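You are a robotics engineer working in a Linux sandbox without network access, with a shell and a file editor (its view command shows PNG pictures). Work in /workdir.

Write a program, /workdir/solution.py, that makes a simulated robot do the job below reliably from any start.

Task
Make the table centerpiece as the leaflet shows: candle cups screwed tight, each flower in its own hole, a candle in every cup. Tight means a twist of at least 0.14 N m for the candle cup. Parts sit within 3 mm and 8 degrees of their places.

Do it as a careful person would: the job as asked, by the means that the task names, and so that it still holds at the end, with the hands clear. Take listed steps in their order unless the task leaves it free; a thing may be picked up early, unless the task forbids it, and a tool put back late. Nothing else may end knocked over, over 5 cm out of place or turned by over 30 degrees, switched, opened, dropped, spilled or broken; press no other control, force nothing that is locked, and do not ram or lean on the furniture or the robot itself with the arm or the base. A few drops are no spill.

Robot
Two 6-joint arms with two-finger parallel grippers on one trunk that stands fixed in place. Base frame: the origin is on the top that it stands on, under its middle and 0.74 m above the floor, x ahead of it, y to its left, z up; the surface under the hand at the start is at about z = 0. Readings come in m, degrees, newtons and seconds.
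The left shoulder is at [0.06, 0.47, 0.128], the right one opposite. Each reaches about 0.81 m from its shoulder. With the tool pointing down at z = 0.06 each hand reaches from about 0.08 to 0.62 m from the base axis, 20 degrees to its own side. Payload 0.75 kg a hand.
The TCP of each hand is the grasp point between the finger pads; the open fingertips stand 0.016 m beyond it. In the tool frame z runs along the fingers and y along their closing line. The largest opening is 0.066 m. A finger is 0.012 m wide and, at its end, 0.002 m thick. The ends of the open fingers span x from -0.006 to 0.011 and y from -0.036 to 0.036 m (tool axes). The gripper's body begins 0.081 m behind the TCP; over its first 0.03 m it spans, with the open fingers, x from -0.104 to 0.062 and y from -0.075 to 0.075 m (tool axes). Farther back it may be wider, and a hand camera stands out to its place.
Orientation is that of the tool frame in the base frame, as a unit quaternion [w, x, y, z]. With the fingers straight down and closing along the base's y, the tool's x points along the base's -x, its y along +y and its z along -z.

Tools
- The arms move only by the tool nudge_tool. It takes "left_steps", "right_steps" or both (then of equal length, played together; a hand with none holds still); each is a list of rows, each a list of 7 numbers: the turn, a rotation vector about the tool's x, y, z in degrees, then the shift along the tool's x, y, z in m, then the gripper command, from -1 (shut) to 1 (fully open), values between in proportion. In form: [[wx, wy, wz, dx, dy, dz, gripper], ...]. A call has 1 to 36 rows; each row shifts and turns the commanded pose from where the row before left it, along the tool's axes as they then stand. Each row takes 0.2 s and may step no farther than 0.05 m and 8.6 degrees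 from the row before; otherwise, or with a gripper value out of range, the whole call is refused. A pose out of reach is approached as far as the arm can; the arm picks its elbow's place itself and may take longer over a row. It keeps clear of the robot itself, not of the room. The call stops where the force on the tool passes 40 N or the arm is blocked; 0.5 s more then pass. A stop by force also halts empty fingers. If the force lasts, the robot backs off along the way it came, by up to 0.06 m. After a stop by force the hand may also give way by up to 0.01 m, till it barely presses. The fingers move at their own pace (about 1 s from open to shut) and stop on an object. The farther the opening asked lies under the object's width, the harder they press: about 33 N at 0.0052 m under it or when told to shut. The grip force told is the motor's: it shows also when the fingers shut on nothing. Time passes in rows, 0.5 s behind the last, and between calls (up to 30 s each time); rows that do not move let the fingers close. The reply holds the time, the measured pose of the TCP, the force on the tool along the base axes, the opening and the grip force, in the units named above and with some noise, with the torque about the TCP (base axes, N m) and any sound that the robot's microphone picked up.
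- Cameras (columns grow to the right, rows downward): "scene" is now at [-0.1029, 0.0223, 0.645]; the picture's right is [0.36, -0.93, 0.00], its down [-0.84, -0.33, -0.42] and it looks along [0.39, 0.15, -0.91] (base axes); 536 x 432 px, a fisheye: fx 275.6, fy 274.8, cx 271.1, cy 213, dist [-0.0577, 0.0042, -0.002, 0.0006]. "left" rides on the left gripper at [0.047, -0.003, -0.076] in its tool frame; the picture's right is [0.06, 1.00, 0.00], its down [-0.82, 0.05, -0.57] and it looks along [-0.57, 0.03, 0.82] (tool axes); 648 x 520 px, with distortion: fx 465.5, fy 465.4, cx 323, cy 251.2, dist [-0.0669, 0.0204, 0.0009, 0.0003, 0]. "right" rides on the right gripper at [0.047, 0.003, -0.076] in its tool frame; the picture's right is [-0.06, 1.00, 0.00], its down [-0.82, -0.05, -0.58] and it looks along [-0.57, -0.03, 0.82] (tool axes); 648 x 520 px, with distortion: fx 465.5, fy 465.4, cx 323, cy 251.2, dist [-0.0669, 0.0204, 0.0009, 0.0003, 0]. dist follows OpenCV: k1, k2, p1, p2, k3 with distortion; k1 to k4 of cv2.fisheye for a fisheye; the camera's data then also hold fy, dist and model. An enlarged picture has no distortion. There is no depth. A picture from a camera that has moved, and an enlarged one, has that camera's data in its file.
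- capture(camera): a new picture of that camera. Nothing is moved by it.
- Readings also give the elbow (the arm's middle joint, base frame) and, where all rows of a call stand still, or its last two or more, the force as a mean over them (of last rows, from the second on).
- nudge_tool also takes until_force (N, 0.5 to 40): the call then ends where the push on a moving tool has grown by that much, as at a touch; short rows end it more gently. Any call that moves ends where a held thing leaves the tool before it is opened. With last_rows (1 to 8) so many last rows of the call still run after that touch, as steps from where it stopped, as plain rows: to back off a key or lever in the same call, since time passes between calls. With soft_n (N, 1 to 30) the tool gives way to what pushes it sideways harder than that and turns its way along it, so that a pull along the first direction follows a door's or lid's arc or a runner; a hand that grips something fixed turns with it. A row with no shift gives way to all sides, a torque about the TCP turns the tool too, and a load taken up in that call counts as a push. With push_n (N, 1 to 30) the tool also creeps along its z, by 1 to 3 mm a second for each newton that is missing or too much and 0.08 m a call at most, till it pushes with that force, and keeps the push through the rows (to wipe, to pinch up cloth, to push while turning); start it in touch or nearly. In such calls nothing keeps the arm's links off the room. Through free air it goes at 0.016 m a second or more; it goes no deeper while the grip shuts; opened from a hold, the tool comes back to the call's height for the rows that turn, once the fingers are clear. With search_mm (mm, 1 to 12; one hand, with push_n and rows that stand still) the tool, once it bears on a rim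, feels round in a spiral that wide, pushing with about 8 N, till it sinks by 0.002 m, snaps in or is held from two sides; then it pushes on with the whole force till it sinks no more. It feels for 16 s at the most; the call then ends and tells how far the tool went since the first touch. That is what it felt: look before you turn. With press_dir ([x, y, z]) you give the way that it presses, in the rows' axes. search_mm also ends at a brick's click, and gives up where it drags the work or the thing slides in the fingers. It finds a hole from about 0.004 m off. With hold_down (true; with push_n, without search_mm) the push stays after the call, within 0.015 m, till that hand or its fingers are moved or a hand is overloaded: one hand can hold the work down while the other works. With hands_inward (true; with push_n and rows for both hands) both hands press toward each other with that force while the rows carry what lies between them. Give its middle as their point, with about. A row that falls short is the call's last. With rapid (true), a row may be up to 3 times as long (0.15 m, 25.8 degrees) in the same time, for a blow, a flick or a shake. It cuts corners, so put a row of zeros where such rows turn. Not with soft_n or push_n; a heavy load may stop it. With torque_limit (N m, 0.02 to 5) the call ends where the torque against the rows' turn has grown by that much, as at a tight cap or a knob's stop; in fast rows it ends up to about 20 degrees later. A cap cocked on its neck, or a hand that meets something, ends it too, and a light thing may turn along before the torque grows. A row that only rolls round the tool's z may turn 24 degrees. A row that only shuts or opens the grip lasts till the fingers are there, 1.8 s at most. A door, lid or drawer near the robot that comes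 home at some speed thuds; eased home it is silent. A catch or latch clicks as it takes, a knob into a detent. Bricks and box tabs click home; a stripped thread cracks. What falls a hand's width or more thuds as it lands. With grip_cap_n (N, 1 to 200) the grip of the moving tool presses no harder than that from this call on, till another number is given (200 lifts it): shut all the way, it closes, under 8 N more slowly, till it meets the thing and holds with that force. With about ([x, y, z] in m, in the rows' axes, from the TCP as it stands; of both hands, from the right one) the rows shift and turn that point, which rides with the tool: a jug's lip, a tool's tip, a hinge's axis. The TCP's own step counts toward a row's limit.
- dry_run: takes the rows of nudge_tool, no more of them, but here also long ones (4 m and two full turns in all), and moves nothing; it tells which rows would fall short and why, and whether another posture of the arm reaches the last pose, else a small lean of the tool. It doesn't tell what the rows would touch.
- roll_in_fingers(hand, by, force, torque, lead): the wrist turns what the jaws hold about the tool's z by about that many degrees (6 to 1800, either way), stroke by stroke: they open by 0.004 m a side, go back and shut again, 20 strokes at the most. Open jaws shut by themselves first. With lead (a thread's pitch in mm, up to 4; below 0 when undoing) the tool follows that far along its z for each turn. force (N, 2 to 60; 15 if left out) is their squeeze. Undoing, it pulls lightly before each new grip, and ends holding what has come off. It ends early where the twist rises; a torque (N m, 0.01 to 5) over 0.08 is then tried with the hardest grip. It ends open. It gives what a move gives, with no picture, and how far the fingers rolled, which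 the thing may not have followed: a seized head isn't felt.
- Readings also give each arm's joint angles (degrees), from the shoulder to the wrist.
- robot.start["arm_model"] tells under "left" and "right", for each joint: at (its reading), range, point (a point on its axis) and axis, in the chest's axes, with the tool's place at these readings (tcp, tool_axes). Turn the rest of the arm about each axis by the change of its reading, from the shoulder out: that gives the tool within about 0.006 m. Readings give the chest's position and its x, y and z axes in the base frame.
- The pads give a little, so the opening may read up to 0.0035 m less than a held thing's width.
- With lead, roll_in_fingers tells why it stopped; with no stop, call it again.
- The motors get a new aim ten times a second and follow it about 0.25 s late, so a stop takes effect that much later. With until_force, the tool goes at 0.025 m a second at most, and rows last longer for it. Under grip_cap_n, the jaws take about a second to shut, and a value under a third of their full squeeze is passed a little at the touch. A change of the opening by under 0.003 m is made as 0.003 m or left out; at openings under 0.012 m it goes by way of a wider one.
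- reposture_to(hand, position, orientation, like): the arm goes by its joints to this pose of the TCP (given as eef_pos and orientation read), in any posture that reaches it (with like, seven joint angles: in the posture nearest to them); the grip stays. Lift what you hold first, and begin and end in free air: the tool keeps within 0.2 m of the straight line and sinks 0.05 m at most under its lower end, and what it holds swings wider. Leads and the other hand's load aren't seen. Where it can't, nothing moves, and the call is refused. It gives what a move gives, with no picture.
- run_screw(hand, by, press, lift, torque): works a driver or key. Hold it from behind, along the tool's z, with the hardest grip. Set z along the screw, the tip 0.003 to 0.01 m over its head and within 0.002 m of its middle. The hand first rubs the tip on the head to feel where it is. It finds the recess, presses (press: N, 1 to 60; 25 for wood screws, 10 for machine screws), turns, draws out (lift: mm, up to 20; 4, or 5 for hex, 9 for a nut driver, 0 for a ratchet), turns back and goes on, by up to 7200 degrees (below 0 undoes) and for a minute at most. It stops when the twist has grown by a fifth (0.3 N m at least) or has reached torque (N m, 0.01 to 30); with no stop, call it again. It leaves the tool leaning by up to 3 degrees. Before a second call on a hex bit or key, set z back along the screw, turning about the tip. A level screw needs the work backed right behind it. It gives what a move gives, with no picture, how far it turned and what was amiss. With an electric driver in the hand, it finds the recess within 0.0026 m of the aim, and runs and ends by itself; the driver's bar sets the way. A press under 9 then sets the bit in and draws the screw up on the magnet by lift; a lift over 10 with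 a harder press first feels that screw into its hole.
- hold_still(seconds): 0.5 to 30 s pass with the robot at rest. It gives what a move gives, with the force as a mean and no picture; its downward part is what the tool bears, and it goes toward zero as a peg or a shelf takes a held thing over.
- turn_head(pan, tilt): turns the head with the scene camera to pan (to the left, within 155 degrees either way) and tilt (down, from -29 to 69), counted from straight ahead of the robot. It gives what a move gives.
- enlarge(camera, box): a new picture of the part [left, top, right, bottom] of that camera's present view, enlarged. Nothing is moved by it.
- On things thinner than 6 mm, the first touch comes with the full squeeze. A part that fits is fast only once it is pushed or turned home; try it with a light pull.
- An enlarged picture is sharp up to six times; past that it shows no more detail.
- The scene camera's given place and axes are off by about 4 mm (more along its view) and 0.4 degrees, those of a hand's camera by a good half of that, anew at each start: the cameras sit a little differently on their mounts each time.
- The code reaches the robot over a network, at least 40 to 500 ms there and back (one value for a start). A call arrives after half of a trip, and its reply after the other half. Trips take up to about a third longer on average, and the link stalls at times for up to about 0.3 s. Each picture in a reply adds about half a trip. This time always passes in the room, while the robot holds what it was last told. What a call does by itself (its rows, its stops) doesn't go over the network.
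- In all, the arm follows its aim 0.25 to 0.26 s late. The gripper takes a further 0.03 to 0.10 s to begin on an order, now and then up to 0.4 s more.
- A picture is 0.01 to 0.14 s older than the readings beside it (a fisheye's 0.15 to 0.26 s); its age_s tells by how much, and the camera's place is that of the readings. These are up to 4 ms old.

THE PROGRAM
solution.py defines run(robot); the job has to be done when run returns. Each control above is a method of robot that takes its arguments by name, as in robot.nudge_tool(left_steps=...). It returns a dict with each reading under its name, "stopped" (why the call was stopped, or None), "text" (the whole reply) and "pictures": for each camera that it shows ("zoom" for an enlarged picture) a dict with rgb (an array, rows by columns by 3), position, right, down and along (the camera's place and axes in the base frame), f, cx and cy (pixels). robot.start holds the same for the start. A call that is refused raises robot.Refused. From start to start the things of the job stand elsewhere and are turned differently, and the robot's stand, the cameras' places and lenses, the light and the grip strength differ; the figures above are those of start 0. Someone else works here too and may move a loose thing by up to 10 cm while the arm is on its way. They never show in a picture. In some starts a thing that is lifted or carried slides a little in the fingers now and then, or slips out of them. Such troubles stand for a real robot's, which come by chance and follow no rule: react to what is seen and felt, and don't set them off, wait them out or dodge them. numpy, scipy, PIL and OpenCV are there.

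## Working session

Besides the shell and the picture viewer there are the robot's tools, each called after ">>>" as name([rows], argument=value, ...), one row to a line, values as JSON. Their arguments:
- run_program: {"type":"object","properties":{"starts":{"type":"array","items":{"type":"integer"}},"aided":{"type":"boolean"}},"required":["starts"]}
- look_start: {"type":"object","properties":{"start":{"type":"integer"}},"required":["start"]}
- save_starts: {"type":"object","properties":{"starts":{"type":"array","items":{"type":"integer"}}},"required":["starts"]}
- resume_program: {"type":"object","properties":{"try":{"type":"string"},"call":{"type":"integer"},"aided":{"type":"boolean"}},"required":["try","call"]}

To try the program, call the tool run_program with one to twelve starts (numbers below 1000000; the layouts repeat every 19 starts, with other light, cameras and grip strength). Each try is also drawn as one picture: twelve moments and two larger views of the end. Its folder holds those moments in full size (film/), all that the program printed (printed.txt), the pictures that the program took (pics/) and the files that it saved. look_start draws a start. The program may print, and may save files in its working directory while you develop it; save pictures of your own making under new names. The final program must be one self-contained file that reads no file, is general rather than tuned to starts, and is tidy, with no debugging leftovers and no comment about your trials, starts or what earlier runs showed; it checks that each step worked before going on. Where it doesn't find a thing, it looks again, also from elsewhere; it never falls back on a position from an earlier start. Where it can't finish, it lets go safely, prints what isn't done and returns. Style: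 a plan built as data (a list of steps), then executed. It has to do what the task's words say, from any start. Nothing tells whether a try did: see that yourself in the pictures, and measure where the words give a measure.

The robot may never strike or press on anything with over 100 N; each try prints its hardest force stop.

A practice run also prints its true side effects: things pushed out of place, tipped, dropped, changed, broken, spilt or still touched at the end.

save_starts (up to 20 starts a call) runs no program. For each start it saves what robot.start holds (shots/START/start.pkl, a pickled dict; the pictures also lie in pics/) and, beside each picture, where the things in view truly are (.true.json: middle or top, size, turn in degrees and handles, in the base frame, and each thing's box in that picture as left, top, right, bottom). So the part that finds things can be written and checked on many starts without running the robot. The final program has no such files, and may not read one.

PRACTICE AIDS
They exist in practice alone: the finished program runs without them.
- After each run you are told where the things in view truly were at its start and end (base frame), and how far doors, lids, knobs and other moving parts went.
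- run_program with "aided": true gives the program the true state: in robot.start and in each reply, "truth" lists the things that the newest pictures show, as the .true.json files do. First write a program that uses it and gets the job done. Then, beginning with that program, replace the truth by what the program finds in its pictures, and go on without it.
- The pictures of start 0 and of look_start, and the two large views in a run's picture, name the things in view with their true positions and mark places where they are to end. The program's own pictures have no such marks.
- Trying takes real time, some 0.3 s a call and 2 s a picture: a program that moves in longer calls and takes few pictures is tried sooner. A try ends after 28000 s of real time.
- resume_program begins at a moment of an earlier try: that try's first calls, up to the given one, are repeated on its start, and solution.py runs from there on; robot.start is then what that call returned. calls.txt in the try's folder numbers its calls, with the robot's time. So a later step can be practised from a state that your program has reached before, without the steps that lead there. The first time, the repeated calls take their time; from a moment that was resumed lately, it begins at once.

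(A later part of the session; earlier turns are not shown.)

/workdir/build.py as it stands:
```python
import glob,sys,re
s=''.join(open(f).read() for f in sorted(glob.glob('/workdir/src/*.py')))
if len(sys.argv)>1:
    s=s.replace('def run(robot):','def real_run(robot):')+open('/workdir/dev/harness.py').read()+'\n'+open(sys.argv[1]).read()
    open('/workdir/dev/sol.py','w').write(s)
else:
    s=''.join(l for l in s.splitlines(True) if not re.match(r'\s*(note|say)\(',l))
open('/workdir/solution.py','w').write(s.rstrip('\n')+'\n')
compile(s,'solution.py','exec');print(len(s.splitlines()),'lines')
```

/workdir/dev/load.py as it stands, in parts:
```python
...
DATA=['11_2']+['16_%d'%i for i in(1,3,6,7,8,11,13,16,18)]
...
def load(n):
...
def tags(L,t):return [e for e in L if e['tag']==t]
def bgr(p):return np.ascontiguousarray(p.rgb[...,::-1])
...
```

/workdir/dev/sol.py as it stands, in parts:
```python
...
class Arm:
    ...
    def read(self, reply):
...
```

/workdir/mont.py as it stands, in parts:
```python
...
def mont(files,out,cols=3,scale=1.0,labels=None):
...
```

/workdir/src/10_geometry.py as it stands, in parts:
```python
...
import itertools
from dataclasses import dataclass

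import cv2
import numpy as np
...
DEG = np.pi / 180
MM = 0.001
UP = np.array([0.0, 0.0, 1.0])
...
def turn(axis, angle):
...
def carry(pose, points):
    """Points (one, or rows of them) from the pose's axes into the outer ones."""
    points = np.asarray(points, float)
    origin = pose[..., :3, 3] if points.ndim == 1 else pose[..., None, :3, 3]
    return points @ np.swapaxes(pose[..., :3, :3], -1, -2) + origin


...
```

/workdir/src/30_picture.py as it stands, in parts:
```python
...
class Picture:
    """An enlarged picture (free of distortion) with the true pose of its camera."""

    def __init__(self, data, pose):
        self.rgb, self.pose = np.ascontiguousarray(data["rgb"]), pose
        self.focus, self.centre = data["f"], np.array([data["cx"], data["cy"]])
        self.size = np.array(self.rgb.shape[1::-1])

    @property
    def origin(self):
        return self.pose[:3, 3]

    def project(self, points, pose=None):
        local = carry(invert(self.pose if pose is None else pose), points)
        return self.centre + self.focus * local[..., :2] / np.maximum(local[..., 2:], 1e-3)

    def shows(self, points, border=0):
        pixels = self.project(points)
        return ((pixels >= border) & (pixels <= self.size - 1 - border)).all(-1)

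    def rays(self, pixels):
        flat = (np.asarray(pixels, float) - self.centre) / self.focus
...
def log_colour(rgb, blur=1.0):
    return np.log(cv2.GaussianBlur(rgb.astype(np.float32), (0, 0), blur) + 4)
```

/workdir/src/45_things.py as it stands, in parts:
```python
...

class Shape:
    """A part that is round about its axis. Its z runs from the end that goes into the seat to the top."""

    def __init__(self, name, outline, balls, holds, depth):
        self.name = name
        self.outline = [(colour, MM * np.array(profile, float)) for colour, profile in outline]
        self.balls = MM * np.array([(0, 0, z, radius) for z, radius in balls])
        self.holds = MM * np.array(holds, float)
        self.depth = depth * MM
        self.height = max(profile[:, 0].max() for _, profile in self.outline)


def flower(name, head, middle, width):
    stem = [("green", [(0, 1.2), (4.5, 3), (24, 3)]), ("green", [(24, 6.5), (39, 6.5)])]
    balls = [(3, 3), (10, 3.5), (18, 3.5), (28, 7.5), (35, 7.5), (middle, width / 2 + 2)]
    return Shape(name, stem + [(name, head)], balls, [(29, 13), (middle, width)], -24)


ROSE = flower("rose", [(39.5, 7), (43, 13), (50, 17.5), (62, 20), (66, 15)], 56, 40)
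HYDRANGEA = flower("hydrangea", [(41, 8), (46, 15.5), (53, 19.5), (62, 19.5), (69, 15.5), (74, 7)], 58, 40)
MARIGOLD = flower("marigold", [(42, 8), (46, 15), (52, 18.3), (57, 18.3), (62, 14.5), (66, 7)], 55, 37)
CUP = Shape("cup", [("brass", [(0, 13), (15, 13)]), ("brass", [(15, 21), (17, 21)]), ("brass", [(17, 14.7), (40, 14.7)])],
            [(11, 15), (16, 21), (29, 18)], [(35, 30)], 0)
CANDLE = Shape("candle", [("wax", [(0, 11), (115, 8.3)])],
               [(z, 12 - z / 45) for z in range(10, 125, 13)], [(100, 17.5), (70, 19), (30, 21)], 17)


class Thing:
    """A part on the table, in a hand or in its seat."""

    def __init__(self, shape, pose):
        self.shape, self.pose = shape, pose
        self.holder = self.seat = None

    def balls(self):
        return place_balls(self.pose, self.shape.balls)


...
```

View /workdir/v/a.png

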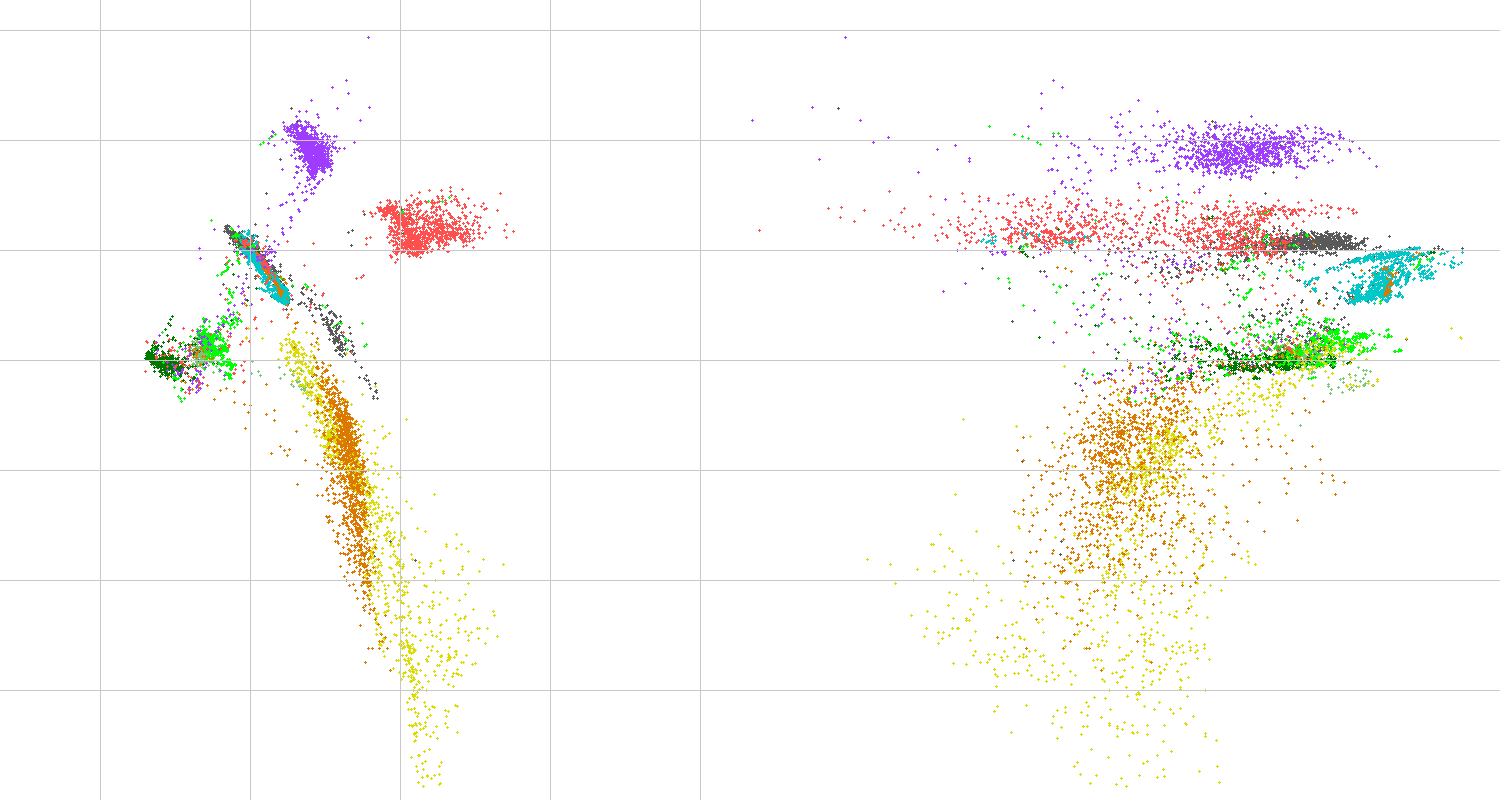

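```bash
cd /workdir
python3 - <<'E'
s=open('src/45_things.py').read()
a=s.index('class Shape:');b=s.index('class Thing:')
s=s[:a]+'''class Shape:
    """A part that is round about its axis. Its z runs from the end that goes into the seat to the top."""

    def __init__(self, name, colour, middle, pieces, balls, holds):
        self.name, self.colour, self.middle = name, colour, UP * middle * MM
        spokes = turn(2, np.arange(0, 360, 10) * DEG)[:, :3, 0]
        self.pieces = [(shade, MM * np.concatenate([radius * spokes + z * UP for z, radius in profile]))
                       for shade, profile in pieces]
        self.points = np.concatenate([points for _, points in self.pieces])
        self.balls = MM * np.array([(0, 0, z, radius) for z, radius in balls])
        self.holds = MM * np.array(holds, float)


def flower(name, colour, middle, width, head):
    stem = [("green", [(0, 1.2), (4.5, 3), (24, 3)]), ("leaf", [(24, 6.5), (39, 6.5)])]
    balls = [(3, 3), (10, 3.5), (18, 3.5), (28, 7.5), (35, 7.5), (middle, width / 2 + 2)]
    return Shape(name, colour, middle, stem + [(colour, head)], balls, [(27, 13), (middle, width)])


ROSE = flower("rose", "pink", 55, 40, [(39.5, 7), (43, 13), (50, 17.5), (62, 20), (66, 15)])
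HYDRANGEA = flower("hydrangea", "purple", 58, 40, [(41, 8), (46, 15.5), (53, 19.5), (62, 19.5), (69, 15.5), (74, 7)])
MARIGOLD = flower("marigold", "amber", 54, 37, [(42, 8), (46, 15), (52, 18.3), (57, 18.3), (62, 14.5), (66, 7)])
FLOWERS = (ROSE, HYDRANGEA, MARIGOLD)
CUP = Shape("candle cup", "amber", 21,
            [("amber", [(0, 13), (15, 13)]), ("amber", [(15, 21), (17, 21)]), ("amber", [(17, 14.7), (40, 14.7)])],
            [(11, 15), (16, 21), (29, 18)], [(39, 30)])
CANDLE = Shape("candle", "wax", 60, [("wax", [(0, 11), (115, 8.3)])],
               [(z, 12 - z / 45) for z in range(10, 125, 13)], [(100, 17.5), (70, 19), (30, 21)])


'''+s[b:]
s=s.replace('''    def balls(self):
        return place''','''    @property
    def middle(self):
        return carry(self.pose, self.shape.middle)

    def balls(self):
        return place''')
open('src/45_things.py','w').write(s)
s=open('src/30_picture.py').read()
s=s.replace('''    @property
    def origin(self):''','''    @cached_property
    def colours(self):
        return colour_maps(self.rgb)

    @property
    def origin(self):''')
s=s.rstrip('\n')+'''


def colour_maps(rgb):
    """For each colour: 1 where a pixel has it, -1 where it has another, 0 where the black robot hides the view."""
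    red, green, blue = np.moveaxis(log_colour(rgb), -1, 0)
    warm, cool = red - green, blue - green
    rosy = warm + 0.45 * cool
    plain = np.hypot(warm, cool) < 0.3
    usual = np.percentile(green[plain][::17], 70) if plain.sum() > 100 else 4.9
    margins = {
        "pink": [warm - 0.27, cool + 0.22, warm - cool - 0.05],
        "purple": [cool - 0.17, cool - warm, rosy - 0.12],
        "green": [-0.19 - rosy, -0.2 - cool, 0.04 - warm],
        "leaf": [-0.17 - rosy + 0.0 * warm, -0.2 - cool, -0.03 - warm],
        "amber": [-0.4 - cool, warm - 0.06, np.maximum(0.03 - rosy, -0.85 - cool)],
        "wood": [warm - 0.15, -0.18 - cool, rosy - 0.02, cool + 0.85],
        "wax": [0.35 * (green - usual) + 0.5 * (warm - cool) - 0.15, 0.2 - warm, cool + 0.42, rosy + 0.15, 0.4 * (green - usual + 0.3)]}
    lit = ~(plain & (green < usual - 0.75))
    return {colour: np.clip(np.min(terms, 0) / 0.05, -1, 1) * lit for colour, terms in margins.items()}

'''
open('src/30_picture.py','w').write(s)
s=open('src/10_geometry.py').read()
s=s.replace("from dataclasses import dataclass\n","from dataclasses import dataclass\nfrom functools import cached_property\n")
open('src/10_geometry.py','w').write(s)
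E
python3 build.py dev/exp4.py
cat >> dev/load.py <<'E'
PAL=dict(wax=(255,255,255),wood=(40,70,130),green=(0,255,0),leaf=(0,140,0),amber=(0,200,255),pink=(120,100,255),purple=(255,60,160))
def classes(p):
    im=np.full(p.rgb.shape,90,np.uint8);im[p.colours['pink']==0]=0
    for k,c in PAL.items():im[p.colours[k]>0]=c
    return im
E
cd dev; python3 - <<'E'
from load import *
I=[]
for d,ks in (('16_13',(3,5)),('16_7',(3,)),('16_3',(3,))):
    L,P=load(d);n=tags(L,'calib')[0]['n'];K=[k for k in P if k>n]
    for k in ks:I+=[bgr(P[K[k]]),classes(P[K[k]])]
for d in DATA[:8]:
    L,P=load(d);E=[e for e in tags(L,'look') if e['thing']['name'] in('taper candle','candle cup')]
    if E:p=P[E[0]['n']];I+=[bgr(p)[:,56:592],classes(p)[:,56:592]]
mont(I[:24],'../v/a.png',6,0.5)
E
```

```text
977 lines
```

```bash
cd /workdir; ls -la . src dev; wc -l src/*.py dev/*.py
```

```text
.:
total 108
drwxr-xr-x  9 agent agent  4096 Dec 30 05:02 .
drwxr-xr-x 22 root  root   4096 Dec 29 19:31 ..
-rw-r--r--  1 agent agent   501 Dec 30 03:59 build.py
-rwxr-xr-x  1 agent agent    96 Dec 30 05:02 cpcal.sh
drwxr-xr-x  3 agent agent  4096 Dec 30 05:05 dev
-rwxr-xr-x  1 agent agent   178 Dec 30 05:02 lg.sh
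-rw-r--r--  1 agent agent   800 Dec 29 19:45 mont.py
drwxr-xr-x  2 agent agent  4096 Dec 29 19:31 pics
drwxr-xr-x 25 agent agent  4096 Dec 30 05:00 runs
drwxr-xr-x 21 agent agent  4096 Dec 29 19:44 shots
-rw-r--r--  1 agent agent 48185 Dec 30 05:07 solution.py
drwxr-xr-x  2 agent agent  4096 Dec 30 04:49 src
drwxr-xr-x  3 agent agent  4096 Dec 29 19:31 start0
drwxr-xr-x  2 agent agent  4096 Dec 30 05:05 v

dev:
total 160
drwxr-xr-x 3 agent agent  4096 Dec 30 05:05 .
drwxr-xr-x 9 agent agent  4096 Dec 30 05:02 ..
drwxr-xr-x 2 agent agent  4096 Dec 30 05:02 cal
-rw-r--r-- 1 agent agent  1147 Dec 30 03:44 cam0.py
-rw-r--r-- 1 agent agent  1712 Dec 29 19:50 exp1.py
-rw-r--r-- 1 agent agent  3162 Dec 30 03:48 exp2.py
-rw-r--r-- 1 agent agent  1885 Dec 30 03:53 exp3.py
-rw-r--r-- 1 agent agent  1731 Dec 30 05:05 exp4.py
-rw-r--r-- 1 agent agent  1045 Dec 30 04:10 exp5.py
-rw-r--r-- 1 agent agent  2056 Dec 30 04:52 exp6.py
-rw-r--r-- 1 agent agent   925 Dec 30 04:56 exp7.py
-rw-r--r-- 1 agent agent   603 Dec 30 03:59 fake.py
-rw-r--r-- 1 agent agent  3491 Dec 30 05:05 harness.py
-rw-r--r-- 1 agent agent  3753 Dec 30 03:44 kin0.py
-rw-r--r-- 1 agent agent  1711 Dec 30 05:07 load.py
-rw-r--r-- 1 agent agent   950 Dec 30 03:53 plot.py
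-rw-r--r-- 1 agent agent  1445 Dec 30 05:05 recal.py
-rw-r--r-- 1 agent agent 48185 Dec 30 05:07 sol.py
-rw-r--r-- 1 agent agent   402 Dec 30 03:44 t1.py
-rw-r--r-- 1 agent agent  2442 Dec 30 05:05 t10.py
-rw-r--r-- 1 agent agent  2784 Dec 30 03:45 t2.py
-rw-r--r-- 1 agent agent  1942 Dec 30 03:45 t3.py
-rw-r--r-- 1 agent agent  2545 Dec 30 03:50 t4.py
-rw-r--r-- 1 agent agent   936 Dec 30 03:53 t5.py
-rw-r--r-- 1 agent agent  1241 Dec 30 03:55 t6.py
-rw-r--r-- 1 agent agent   504 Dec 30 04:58 t7.py
-rw-r--r-- 1 agent agent   703 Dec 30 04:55 t8.py
-rw-r--r-- 1 agent agent  2328 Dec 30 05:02 t9.py
-rw-r--r-- 1 agent agent  2332 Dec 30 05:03 t9b.py

src:
total 64
drwxr-xr-x 2 agent agent  4096 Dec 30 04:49 .
drwxr-xr-x 9 agent agent  4096 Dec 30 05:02 ..
-rw-r--r-- 1 agent agent  2805 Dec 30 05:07 10_geometry.py
-rw-r--r-- 1 agent agent  9210 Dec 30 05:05 20_arm.py
-rw-r--r-- 1 agent agent  4972 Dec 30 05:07 30_picture.py
-rw-r--r-- 1 agent agent  6310 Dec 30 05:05 40_planter.py
-rw-r--r-- 1 agent agent  2480 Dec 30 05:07 45_things.py
-rw-r--r-- 1 agent agent 13839 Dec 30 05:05 60_motion.py
-rw-r--r-- 1 agent agent  3346 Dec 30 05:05 70_survey.py
    90 src/10_geometry.py
   170 src/20_arm.py
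   110 src/30_picture.py
   123 src/40_planter.py
    51 src/45_things.py
   260 src/60_motion.py
    68 src/70_survey.py
    19 dev/cam0.py
    32 dev/exp1.py
    52 dev/exp2.py
    24 dev/exp3.py
    34 dev/exp4.py
    18 dev/exp5.py
    24 dev/exp6.py
    17 dev/exp7.py
    14 dev/fake.py
    70 dev/harness.py
    71 dev/kin0.py
    34 dev/load.py
    15 dev/plot.py
    19 dev/recal.py
   977 dev/sol.py
     9 dev/t1.py
    34 dev/t10.py
    49 dev/t2.py
    29 dev/t3.py
    36 dev/t4.py
    17 dev/t5.py
    21 dev/t6.py
    12 dev/t7.py
    10 dev/t8.py
    35 dev/t9.py
    35 dev/t9b.py
  2579 total
```

View /workdir/v/a.png

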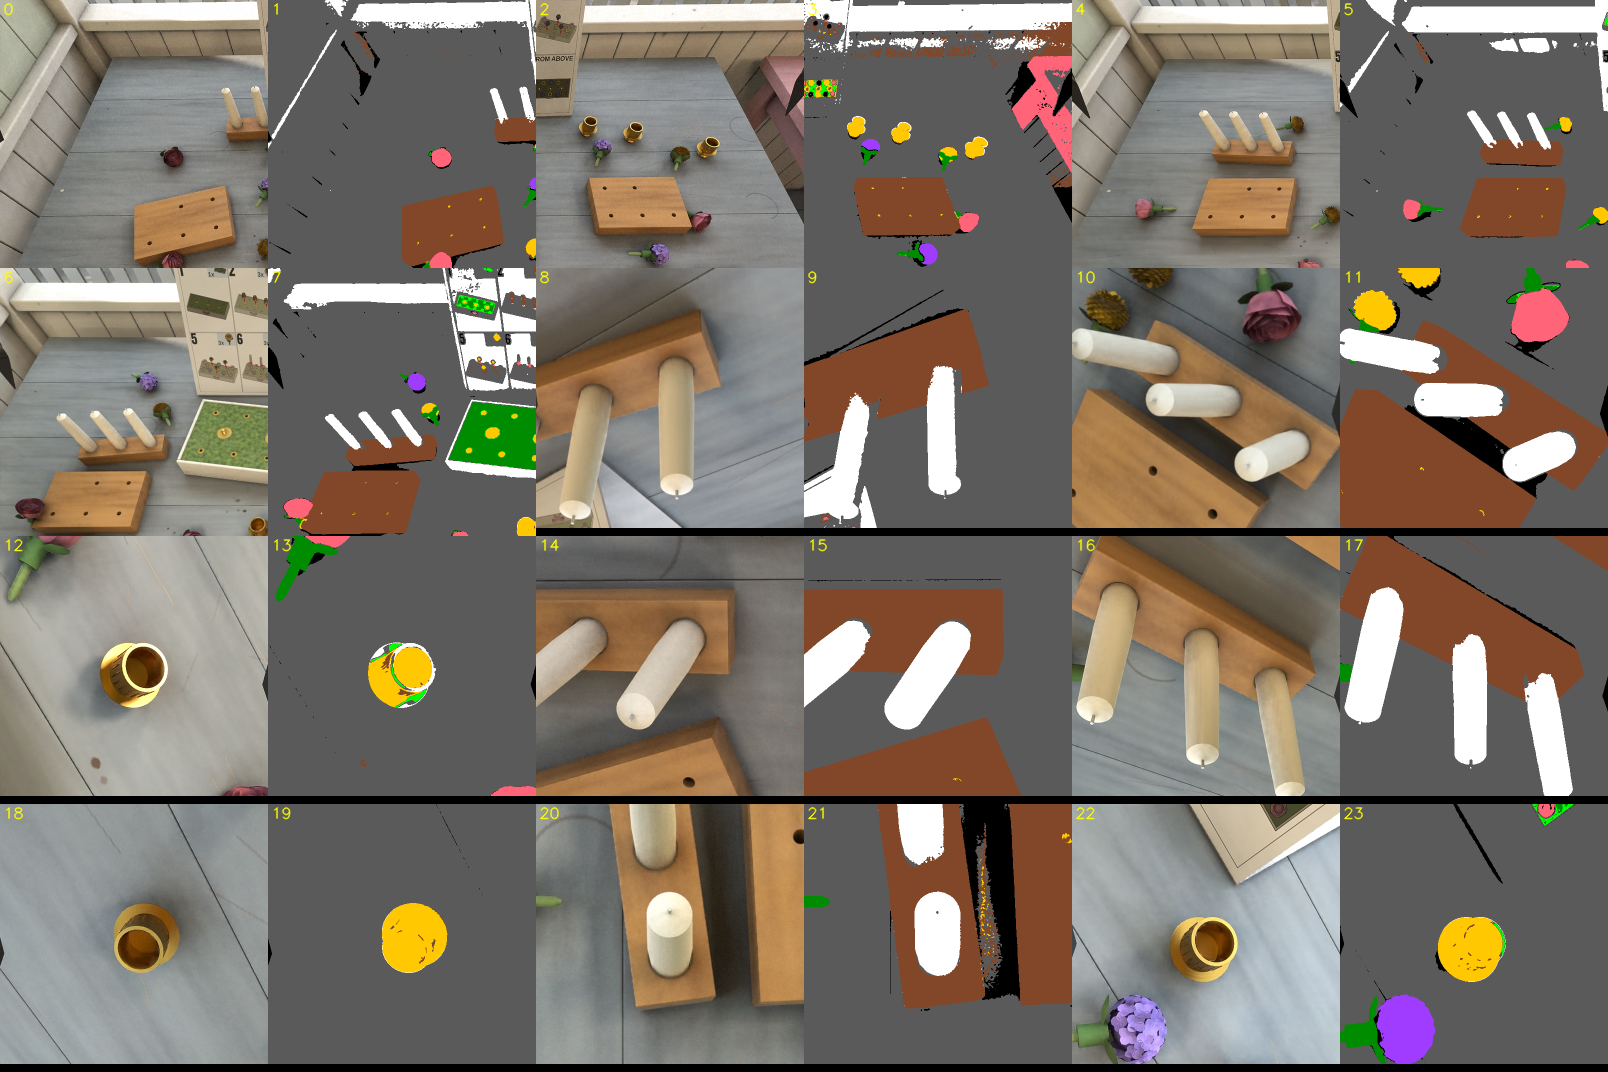

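```bash
cd /workdir; cat src/10_geometry.py src/20_arm.py src/30_picture.py
```

```text
"""Builds the table centerpiece with two arms.

The leaflet's steps are a list (PLAN) that is worked off in order. The robot first
calibrates both arms and all cameras on the planter. It then finds each part in its
pictures, picks it up, passes it from hand to hand until it is held the right way for
its seat, measures it in the fingers, fits it, and looks whether it sits.
"""
import itertools
from dataclasses import dataclass
from functools import cached_property

import cv2
import numpy as np
from scipy.optimize import least_squares
from scipy.spatial.transform import Rotation

DEG = np.pi / 180
MM = 0.001
UP = np.array([0.0, 0.0, 1.0])


class Setback(Exception):
    """A step did not work out; it may be tried again after a new look."""


# ---------------------------------------------------------------- poses (4 x 4, also in stacks)

def turn(axis, angle):
    angle = np.asarray(angle, float)
    pose = np.zeros(angle.shape + (4, 4)) + np.eye(4)
    i, j = (axis + 1) % 3, (axis + 2) % 3
    pose[..., i, i] = pose[..., j, j] = np.cos(angle)
    pose[..., j, i], pose[..., i, j] = np.sin(angle), -np.sin(angle)
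    return pose


def shift(vector):
    vector = np.asarray(vector, float)
    pose = np.zeros(vector.shape[:-1] + (4, 4)) + np.eye(4)
    pose[..., :3, 3] = vector
    return pose


def invert(pose):
    back = np.zeros_like(pose) + np.eye(4)
    back[..., :3, :3] = np.swapaxes(pose[..., :3, :3], -1, -2)
    back[..., :3, 3] = -(back[..., :3, :3] @ pose[..., :3, 3:])[..., 0]
    return back


def carry(pose, points):
    """Points (one, or rows of them) from the pose's axes into the outer ones."""
    points = np.asarray(points, float)
    origin = pose[..., :3, 3] if points.ndim == 1 else pose[..., None, :3, 3]
    return points @ np.swapaxes(pose[..., :3, :3], -1, -2) + origin


def to_vector(pose):
    return np.concatenate([Rotation.from_matrix(pose[..., :3, :3]).as_rotvec(), pose[..., :3, 3]], -1)


def from_vector(vector):
    pose = shift(vector[..., 3:])
    pose[..., :3, :3] = Rotation.from_rotvec(vector[..., :3]).as_matrix()
    return pose


def length(vector):
    return np.linalg.norm(vector, axis=-1)


def unit(vector):
    return vector / (length(vector)[..., None] + 1e-12)


def angle_between(a, b):
    return np.arccos(np.clip(np.sum(unit(a) * unit(b), -1), -1, 1))


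def along(origin, axis):
    """A pose at the origin whose z runs along the axis."""
    axis = unit(np.asarray(axis, float))
    heading, lean = np.arctan2(axis[..., 1], axis[..., 0]), np.arccos(np.clip(axis[..., 2], -1, 1))
    return shift(origin) @ turn(2, heading) @ turn(1, lean) @ turn(2, -heading)


def mesh(*values):
    """All combinations of the values, as one flat array for each."""
    return [grid.ravel() for grid in np.meshgrid(*values, indexing="ij")]


# ---------------------------------------------------------------- the arms

FULL_OPENING = 0.066
FINGER_BALLS = MM * np.array(  # x, z and radius; they touch the finger's inner face
    [(x, z, radius) for z, radius, xs in [
        (14.3, 1.7, (-2, 2.5, 7)), (8, 2.7, (-4, 2, 8)), (0, 4.3, (-6, 1.5, 9)), (-10, 6.3, (-8, 10)),
        (-22, 8.8, (-11, 11)), (-36, 11.6, (-14, 13)), (-50, 14.5, (-17, 14)), (-66, 16, (-8, 8))] for x in xs])
PALM_BALLS = MM * np.array(  # x, y, z and radius: rail, camera, motor, bracket, wrist
    [(-6, y, -91, 25) for y in (-62, -37, -12, 12, 37, 62)]
    + [(50, 0, -85, 17), (30, 0, -88, 14), (-12, 0, -120, 32), (-58, 0, -122, 27), (-92, 0, -118, 35),
       (0, 0, -155, 40), (0, 0, -200, 42)])
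HAND_BALLS = 2 * len(FINGER_BALLS) + len(PALM_BALLS)
ARM_DOUBT = np.array(  # how far the joint readings, the camera's mount and the arm's base may be off
    [1.8 * DEG] * 6 + [0.25 * DEG] * 3 + [1.5 * MM] * 3 + [0.35 * DEG] * 3 + [2.5 * MM] * 3)
USUAL_LAG = DEG * np.array([  # command minus reading by joint: plain, by direction, by reach, by both
    [0.0, -0.8, -0.5, 0.0, 0.0, 0.0], [0.15, 0.9, 0.5, 0.2, 0.25, 0.15],
    [0.0, -0.4, 0.0, 0.0, 0.0, 0.0], [0.0, 0.4, 0.0, 0.0, 0.0, 0.0]])
SURE_PLAY = np.array([0.45, 0.9, 0.8, 0.3, 0.6, 0.4])  # the share of that lag that a short step has to take up
SLIP = DEG * np.array([0.06, 0.12, 0.2, 0.1, 0.15, 0.1])  # how far a short step may go wrong


def hand_balls(opening):
    """Balls (x, y, z, radius in the tool's axes) that fill the hand."""
    x, z, radius = FINGER_BALLS.T
    fingers = [np.stack([x, side * (opening / 2 + radius), z, radius], 1) for side in (1, -1)]
    return np.concatenate(fingers + [PALM_BALLS])


def place_balls(pose, balls):
    centres = carry(pose, balls[:, :3])
    return np.concatenate([centres, np.broadcast_to(balls[:, 3:], centres.shape[:-1] + (1,))], -1)


class Arm:
    """Kinematics, calibration and state of one arm. Joints q and poses are the true ones."""

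    def __init__(self, side, start):
        model = start["arm_model"][side]
        used = [0, 1, 3, 4, 5, 6]
        shoulder, elbow, wrist = (np.array(model["point"][i]) for i in (1, 3, 5))
        axes, tcp = np.array(model["axis"]), np.array(model["tcp"])
        self.side, self.used = side, used
        self.signs = np.sign([axes[0, 2], 1, 1, axes[4] @ (wrist - elbow), 1, axes[6] @ (tcp - wrist)])
        self.shoulder = shoulder + [0, 0, start["chest position"][2]]
        self.upper, self.fore, self.hand = length(elbow - shoulder), length(wrist - elbow), length(tcp - wrist)
        self.crook = model["at"][3] * DEG - angle_between(elbow - shoulder, wrist - elbow)
        self.low, self.high = (np.array(model["range"])[used] * DEG + [8 * DEG, -8 * DEG]).T
        self.low[2], self.low[4] = self.crook + 16 * DEG, 14 * DEG
        self.set_errors(np.zeros(len(ARM_DOUBT)))
        self.read(start)
        self.lens = start["pictures"][side]
        self.mount = invert(self.told) @ camera_pose(self.lens)
        self.aim, self.aim_known = self.told, False
        self.lag_sums = [np.eye(4) * np.ones((6, 1, 1)), USUAL_LAG.T.copy()]
        self.grip = 1.0
        self.held = self.hold = None

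    def read(self, reply):
        w, x, y, z = reply[self.side + "_orientation"]
        self.told = shift(reply[self.side + "_eef_pos"])
        self.told[:3, :3] = Rotation.from_quat([x, y, z, w]).as_matrix()
        self.told_q = np.array(reply[self.side + "_joint angles"])[self.used] * self.signs * DEG
        self.opening = reply[self.side + "_gripper_width"]
        self.force = np.array(reply.get(self.side + "_mean force", reply[self.side + "_force"]))
        self.torque = np.array(reply[self.side + "_ft_torque"])

    def set_errors(self, errors):
        self.errors, self.offset = errors, errors[:6]
        self.mount_error, self.base = from_vector(errors[6:12]), shift(self.shoulder) @ from_vector(errors[12:])
        self.told_to_true = self.base @ shift(-self.shoulder)

    def corrected(self, told, told_q):
        return self.told_to_true @ told @ invert(self.tool(told_q)) @ self.tool(told_q + self.offset)

    @property
    def pose(self):
        return self.corrected(self.told, self.told_q)

    @property
    def q(self):
        return self.joints_at(self.pose, self.told_q + self.offset)

    @property
    def eye(self):
        """The hand camera in the tool's axes."""
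        return self.mount @ self.mount_error

    def links(self, q):
        upper = self.base @ turn(2, q[..., 0]) @ turn(1, q[..., 1] + self.crook)
        fore = upper @ shift(UP * self.upper) @ turn(1, q[..., 2] - self.crook)
        wrist = fore @ shift(UP * self.fore) @ turn(2, q[..., 3]) @ turn(1, q[..., 4]) @ turn(2, q[..., 5])
        return upper, fore, wrist @ shift(UP * self.hand)

    def tool(self, q):
        return self.links(q)[2]

    def solve(self, pose):
        """Joints for tool poses (elbow up, wrist not flipped), and whether they are within range."""
        pose = invert(self.base) @ pose
        wrist = pose[..., :3, 3] - self.hand * pose[..., :3, 2]
        cosine = (length(wrist) ** 2 - self.upper ** 2 - self.fore ** 2) / (2 * self.upper * self.fore)
        bend = np.arccos(np.clip(cosine, -1, 1))
        swing = np.arctan2(wrist[..., 1], wrist[..., 0])
        lean = (np.arctan2(length(wrist[..., :2]), wrist[..., 2])
                - np.arctan2(self.fore * np.sin(bend), self.upper + self.fore * np.cos(bend)))
        rest = turn(1, -lean - bend) @ turn(2, -swing) @ pose
        q = np.stack([swing, lean - self.crook, bend + self.crook, np.arctan2(rest[..., 1, 2], rest[..., 0, 2]),
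                      np.arccos(np.clip(rest[..., 2, 2], -1, 1)), np.arctan2(rest[..., 2, 1], -rest[..., 2, 0])], -1)
        return q, self.allows(q)

    def allows(self, q):
        return ((q > self.low) & (q < self.high)).all(-1)

    def joints_at(self, pose, near):
        q = self.solve(pose)[0]
        q = near + (q - near + np.pi) % (2 * np.pi) - np.pi
        return q if np.abs(q - near).max() < 15 * DEG else near

    def strain(self, q):
        """0 in an easy posture, growing to about 1 for each joint at its limit."""
        room = np.minimum(q - self.low, self.high - q) / (DEG * np.array([15, 15, 20, 30, 15, 20]))
        return (np.clip(1 - room, 0, 1) ** 2).sum(-1)

    def balls(self, q, opening=None, load=None):
        """Balls that fill hand, load and links. Without an opening: the hand and its load as they are."""
        if opening is None:
            opening = self.opening
            load = None if self.held is None else place_balls(self.hold, self.held.shape.balls)
        hand = hand_balls(opening) if load is None else np.concatenate([hand_balls(opening), load])
        upper, fore, tool = self.links(q)
        fore_balls = np.array([(0, 0, z, 0.045) for z in np.linspace(0, self.fore - 0.05, 6)])
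        upper_balls = np.array([(0, 0, z, 0.045) for z in np.linspace(0.14, self.upper - 0.055, 3)])
        return np.concatenate([place_balls(tool, hand), place_balls(fore, fore_balls),
                               place_balls(upper, upper_balls)], -2)

    def lag_terms(self, q, heading):
        reach = length(self.links(q)[1][..., :2, 2] * self.fore + self.links(q)[1][..., :2, 3] - self.shoulder[:2])
        reach = np.broadcast_to((reach[..., None] - 0.35) / 0.2, np.shape(heading))
        return np.stack([np.ones_like(reach), heading, reach, heading * reach], -1)

    def expected_lag(self, q, heading):
        """How far friction keeps each joint behind its command while it moves in that direction."""
        weights = np.linalg.solve(self.lag_sums[0], self.lag_sums[1][..., None])[..., 0]
        return (self.lag_terms(q, heading) * weights).sum(-1)

    def lag(self):
        aimed, reached = (self.joints_at(self.told_to_true @ pose, self.told_q) for pose in (self.aim, self.told))
        return aimed - reached

    def learn_lag(self, heading, moved):
        terms = self.lag_terms(self.q, heading) * moved[:, None]
        self.lag_sums[0] += terms[:, :, None] * terms[:, None, :]
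        self.lag_sums[1] += terms * self.lag()[:, None]

    def fine_step(self, point, weights, miss, tilt):
        """The joint step that best removes a small miss. Joints that stick and slip rest where they can."""
        q, lag = self.q, self.lag()
        tool, nudged = self.tool(q), self.tool(q + 1e-4 * np.eye(6))
        effect = np.concatenate([weights @ (carry(nudged, point) - carry(tool, point)).T,
                                 to_vector(nudged @ invert(tool))[:, :3].T / (2.2 * DEG)]) / 1e-4
        wanted = np.concatenate([weights @ miss, tilt / (2.2 * DEG)])
        moving = np.stack(mesh(*[(0, 1)] * 6), 1)
        parts = effect * moving[:, None, :]
        turned = np.swapaxes(parts, 1, 2)
        steps = np.linalg.solve(turned @ parts + np.eye(6) / (5 * DEG) ** 2, (turned @ wanted)[..., None])[..., 0]
        play = np.maximum(np.sign(steps) * (self.expected_lag(q, np.sign(steps) * SURE_PLAY) - lag), 0)
        doubt = (SLIP * moving + 0.15 * play) * length(effect.T)
        return steps[np.argmin(length(steps @ effect.T - wanted) ** 2 + 0.5 * length(doubt) ** 2)]


# ---------------------------------------------------------------- pictures

def camera_pose(data):
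    pose = shift(data["position"])
    pose[:3, :3] = Rotation.from_matrix(np.array([data["right"], data["down"], data["along"]]).T).as_matrix()
    return pose


def lens_box(lens, pose, points):
    """The box in a camera's raw view that holds the points."""
    local = carry(invert(pose), points)
    off_axis = np.minimum(np.arctan2(length(local[:, :2]), local[:, 2]), 1.2)
    radius = off_axis if lens["model"] == "fisheye" else np.tan(np.minimum(off_axis, 0.9))
    radius = radius * (1 + lens["dist"][0] * radius ** 2 + lens["dist"][1] * radius ** 4)
    pixels = [lens["cx"], lens["cy"]] + lens["f"] * radius[:, None] * unit(local[:, :2])
    size = np.array(lens["rgb"].shape[1::-1])
    first = np.clip(np.floor(pixels.min(0)), 0, size - 40)
    last = np.clip(np.ceil(pixels.max(0)), first + 40, size)
    return [int(value) for value in (*first, *last)]


class Picture:
    """An enlarged picture (free of distortion) with the true pose of its camera."""

    def __init__(self, data, pose):
        self.rgb, self.pose = np.ascontiguousarray(data["rgb"]), pose
        self.focus, self.centre = data["f"], np.array([data["cx"], data["cy"]])
        self.size = np.array(self.rgb.shape[1::-1])

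    @cached_property
    def colours(self):
        return colour_maps(self.rgb)

    @property
    def origin(self):
        return self.pose[:3, 3]

    def project(self, points, pose=None):
        local = carry(invert(self.pose if pose is None else pose), points)
        return self.centre + self.focus * local[..., :2] / np.maximum(local[..., 2:], 1e-3)

    def shows(self, points, border=0):
        pixels = self.project(points)
        return ((pixels >= border) & (pixels <= self.size - 1 - border)).all(-1)

    def rays(self, pixels):
        flat = (np.asarray(pixels, float) - self.centre) / self.focus
        return unit(np.concatenate([flat, np.ones_like(flat[..., :1])], -1) @ self.pose[:3, :3].T)

    def at_height(self, pixels, height):
        rays = self.rays(pixels)
        return self.origin + rays * (height - self.origin[2]) / np.minimum(rays[..., 2:], -0.02)

    def scale(self, point):
        """Pixels for each metre at that point."""
        return self.focus / max((point - self.origin) @ self.pose[:3, 2], 0.02)

    def sample(self, layer, pixels):
        pixels = np.asarray(pixels, np.float32)
        return cv2.remap(layer, pixels[..., 0], pixels[..., 1], cv2.INTER_LINEAR)

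    def flatten(self, plane, half_size, step, pose=None):
        """The picture as it lies on a plane; columns run along the plane's x, rows along its y."""
        x, y = np.meshgrid(*[np.arange(-half, half + step / 2, step) for half in half_size])
        points = carry(plane, np.stack([x, y, 0 * x], -1))
        blur = 0.4 * step * self.scale(plane[:3, 3])
        source = cv2.GaussianBlur(self.rgb, (0, 0), min(blur, 3)) if blur > 0.6 else self.rgb
        return self.sample(source, self.project(points, pose))


def blobs(mask, least=1):
    """The connected parts of a mask, each as its pixels (column, row), largest first."""
    _, labels, stats, _ = cv2.connectedComponentsWithStats(mask.astype(np.uint8))
    found = []
    for label in np.argsort(-stats[:, 4]):
        left, top, width, height, area = stats[label]
        if label and area >= least:
            found.append(np.argwhere(labels[top:top + height, left:left + width] == label)[:, ::-1] + [left, top])
    return found


def morph(mask, operation, radius):
    size = 2 * max(int(round(radius)), 1) + 1
    kernel = cv2.getStructuringElement(cv2.MORPH_ELLIPSE, (size, size))
    return cv2.morphologyEx(mask.astype(np.uint8), operation, kernel) > 0


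def log_colour(rgb, blur=1.0):
    return np.log(cv2.GaussianBlur(rgb.astype(np.float32), (0, 0), blur) + 4)


def colour_maps(rgb):
    """For each colour: 1 where a pixel has it, -1 where it has another, 0 where the black robot hides the view."""
    red, green, blue = np.moveaxis(log_colour(rgb), -1, 0)
    warm, cool = red - green, blue - green
    rosy = warm + 0.45 * cool
    plain = np.hypot(warm, cool) < 0.3
    usual = np.percentile(green[plain][::17], 70) if plain.sum() > 100 else 4.9
    margins = {
        "pink": [warm - 0.27, cool + 0.22, warm - cool - 0.05],
        "purple": [cool - 0.17, cool - warm, rosy - 0.12],
        "green": [-0.19 - rosy, -0.2 - cool, 0.04 - warm],
        "leaf": [-0.17 - rosy + 0.0 * warm, -0.2 - cool, -0.03 - warm],
        "amber": [-0.4 - cool, warm - 0.06, np.maximum(0.03 - rosy, -0.85 - cool)],
        "wood": [warm - 0.15, -0.18 - cool, rosy - 0.02, cool + 0.85],
        "wax": [0.35 * (green - usual) + 0.5 * (warm - cool) - 0.15, 0.2 - warm, cool + 0.42, rosy + 0.15, 0.4 * (green - usual + 0.3)]}
    lit = ~(plain & (green < usual - 0.75))
    return {colour: np.clip(np.min(terms, 0) / 0.05, -1, 1) * lit for colour, terms in margins.items()}
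```

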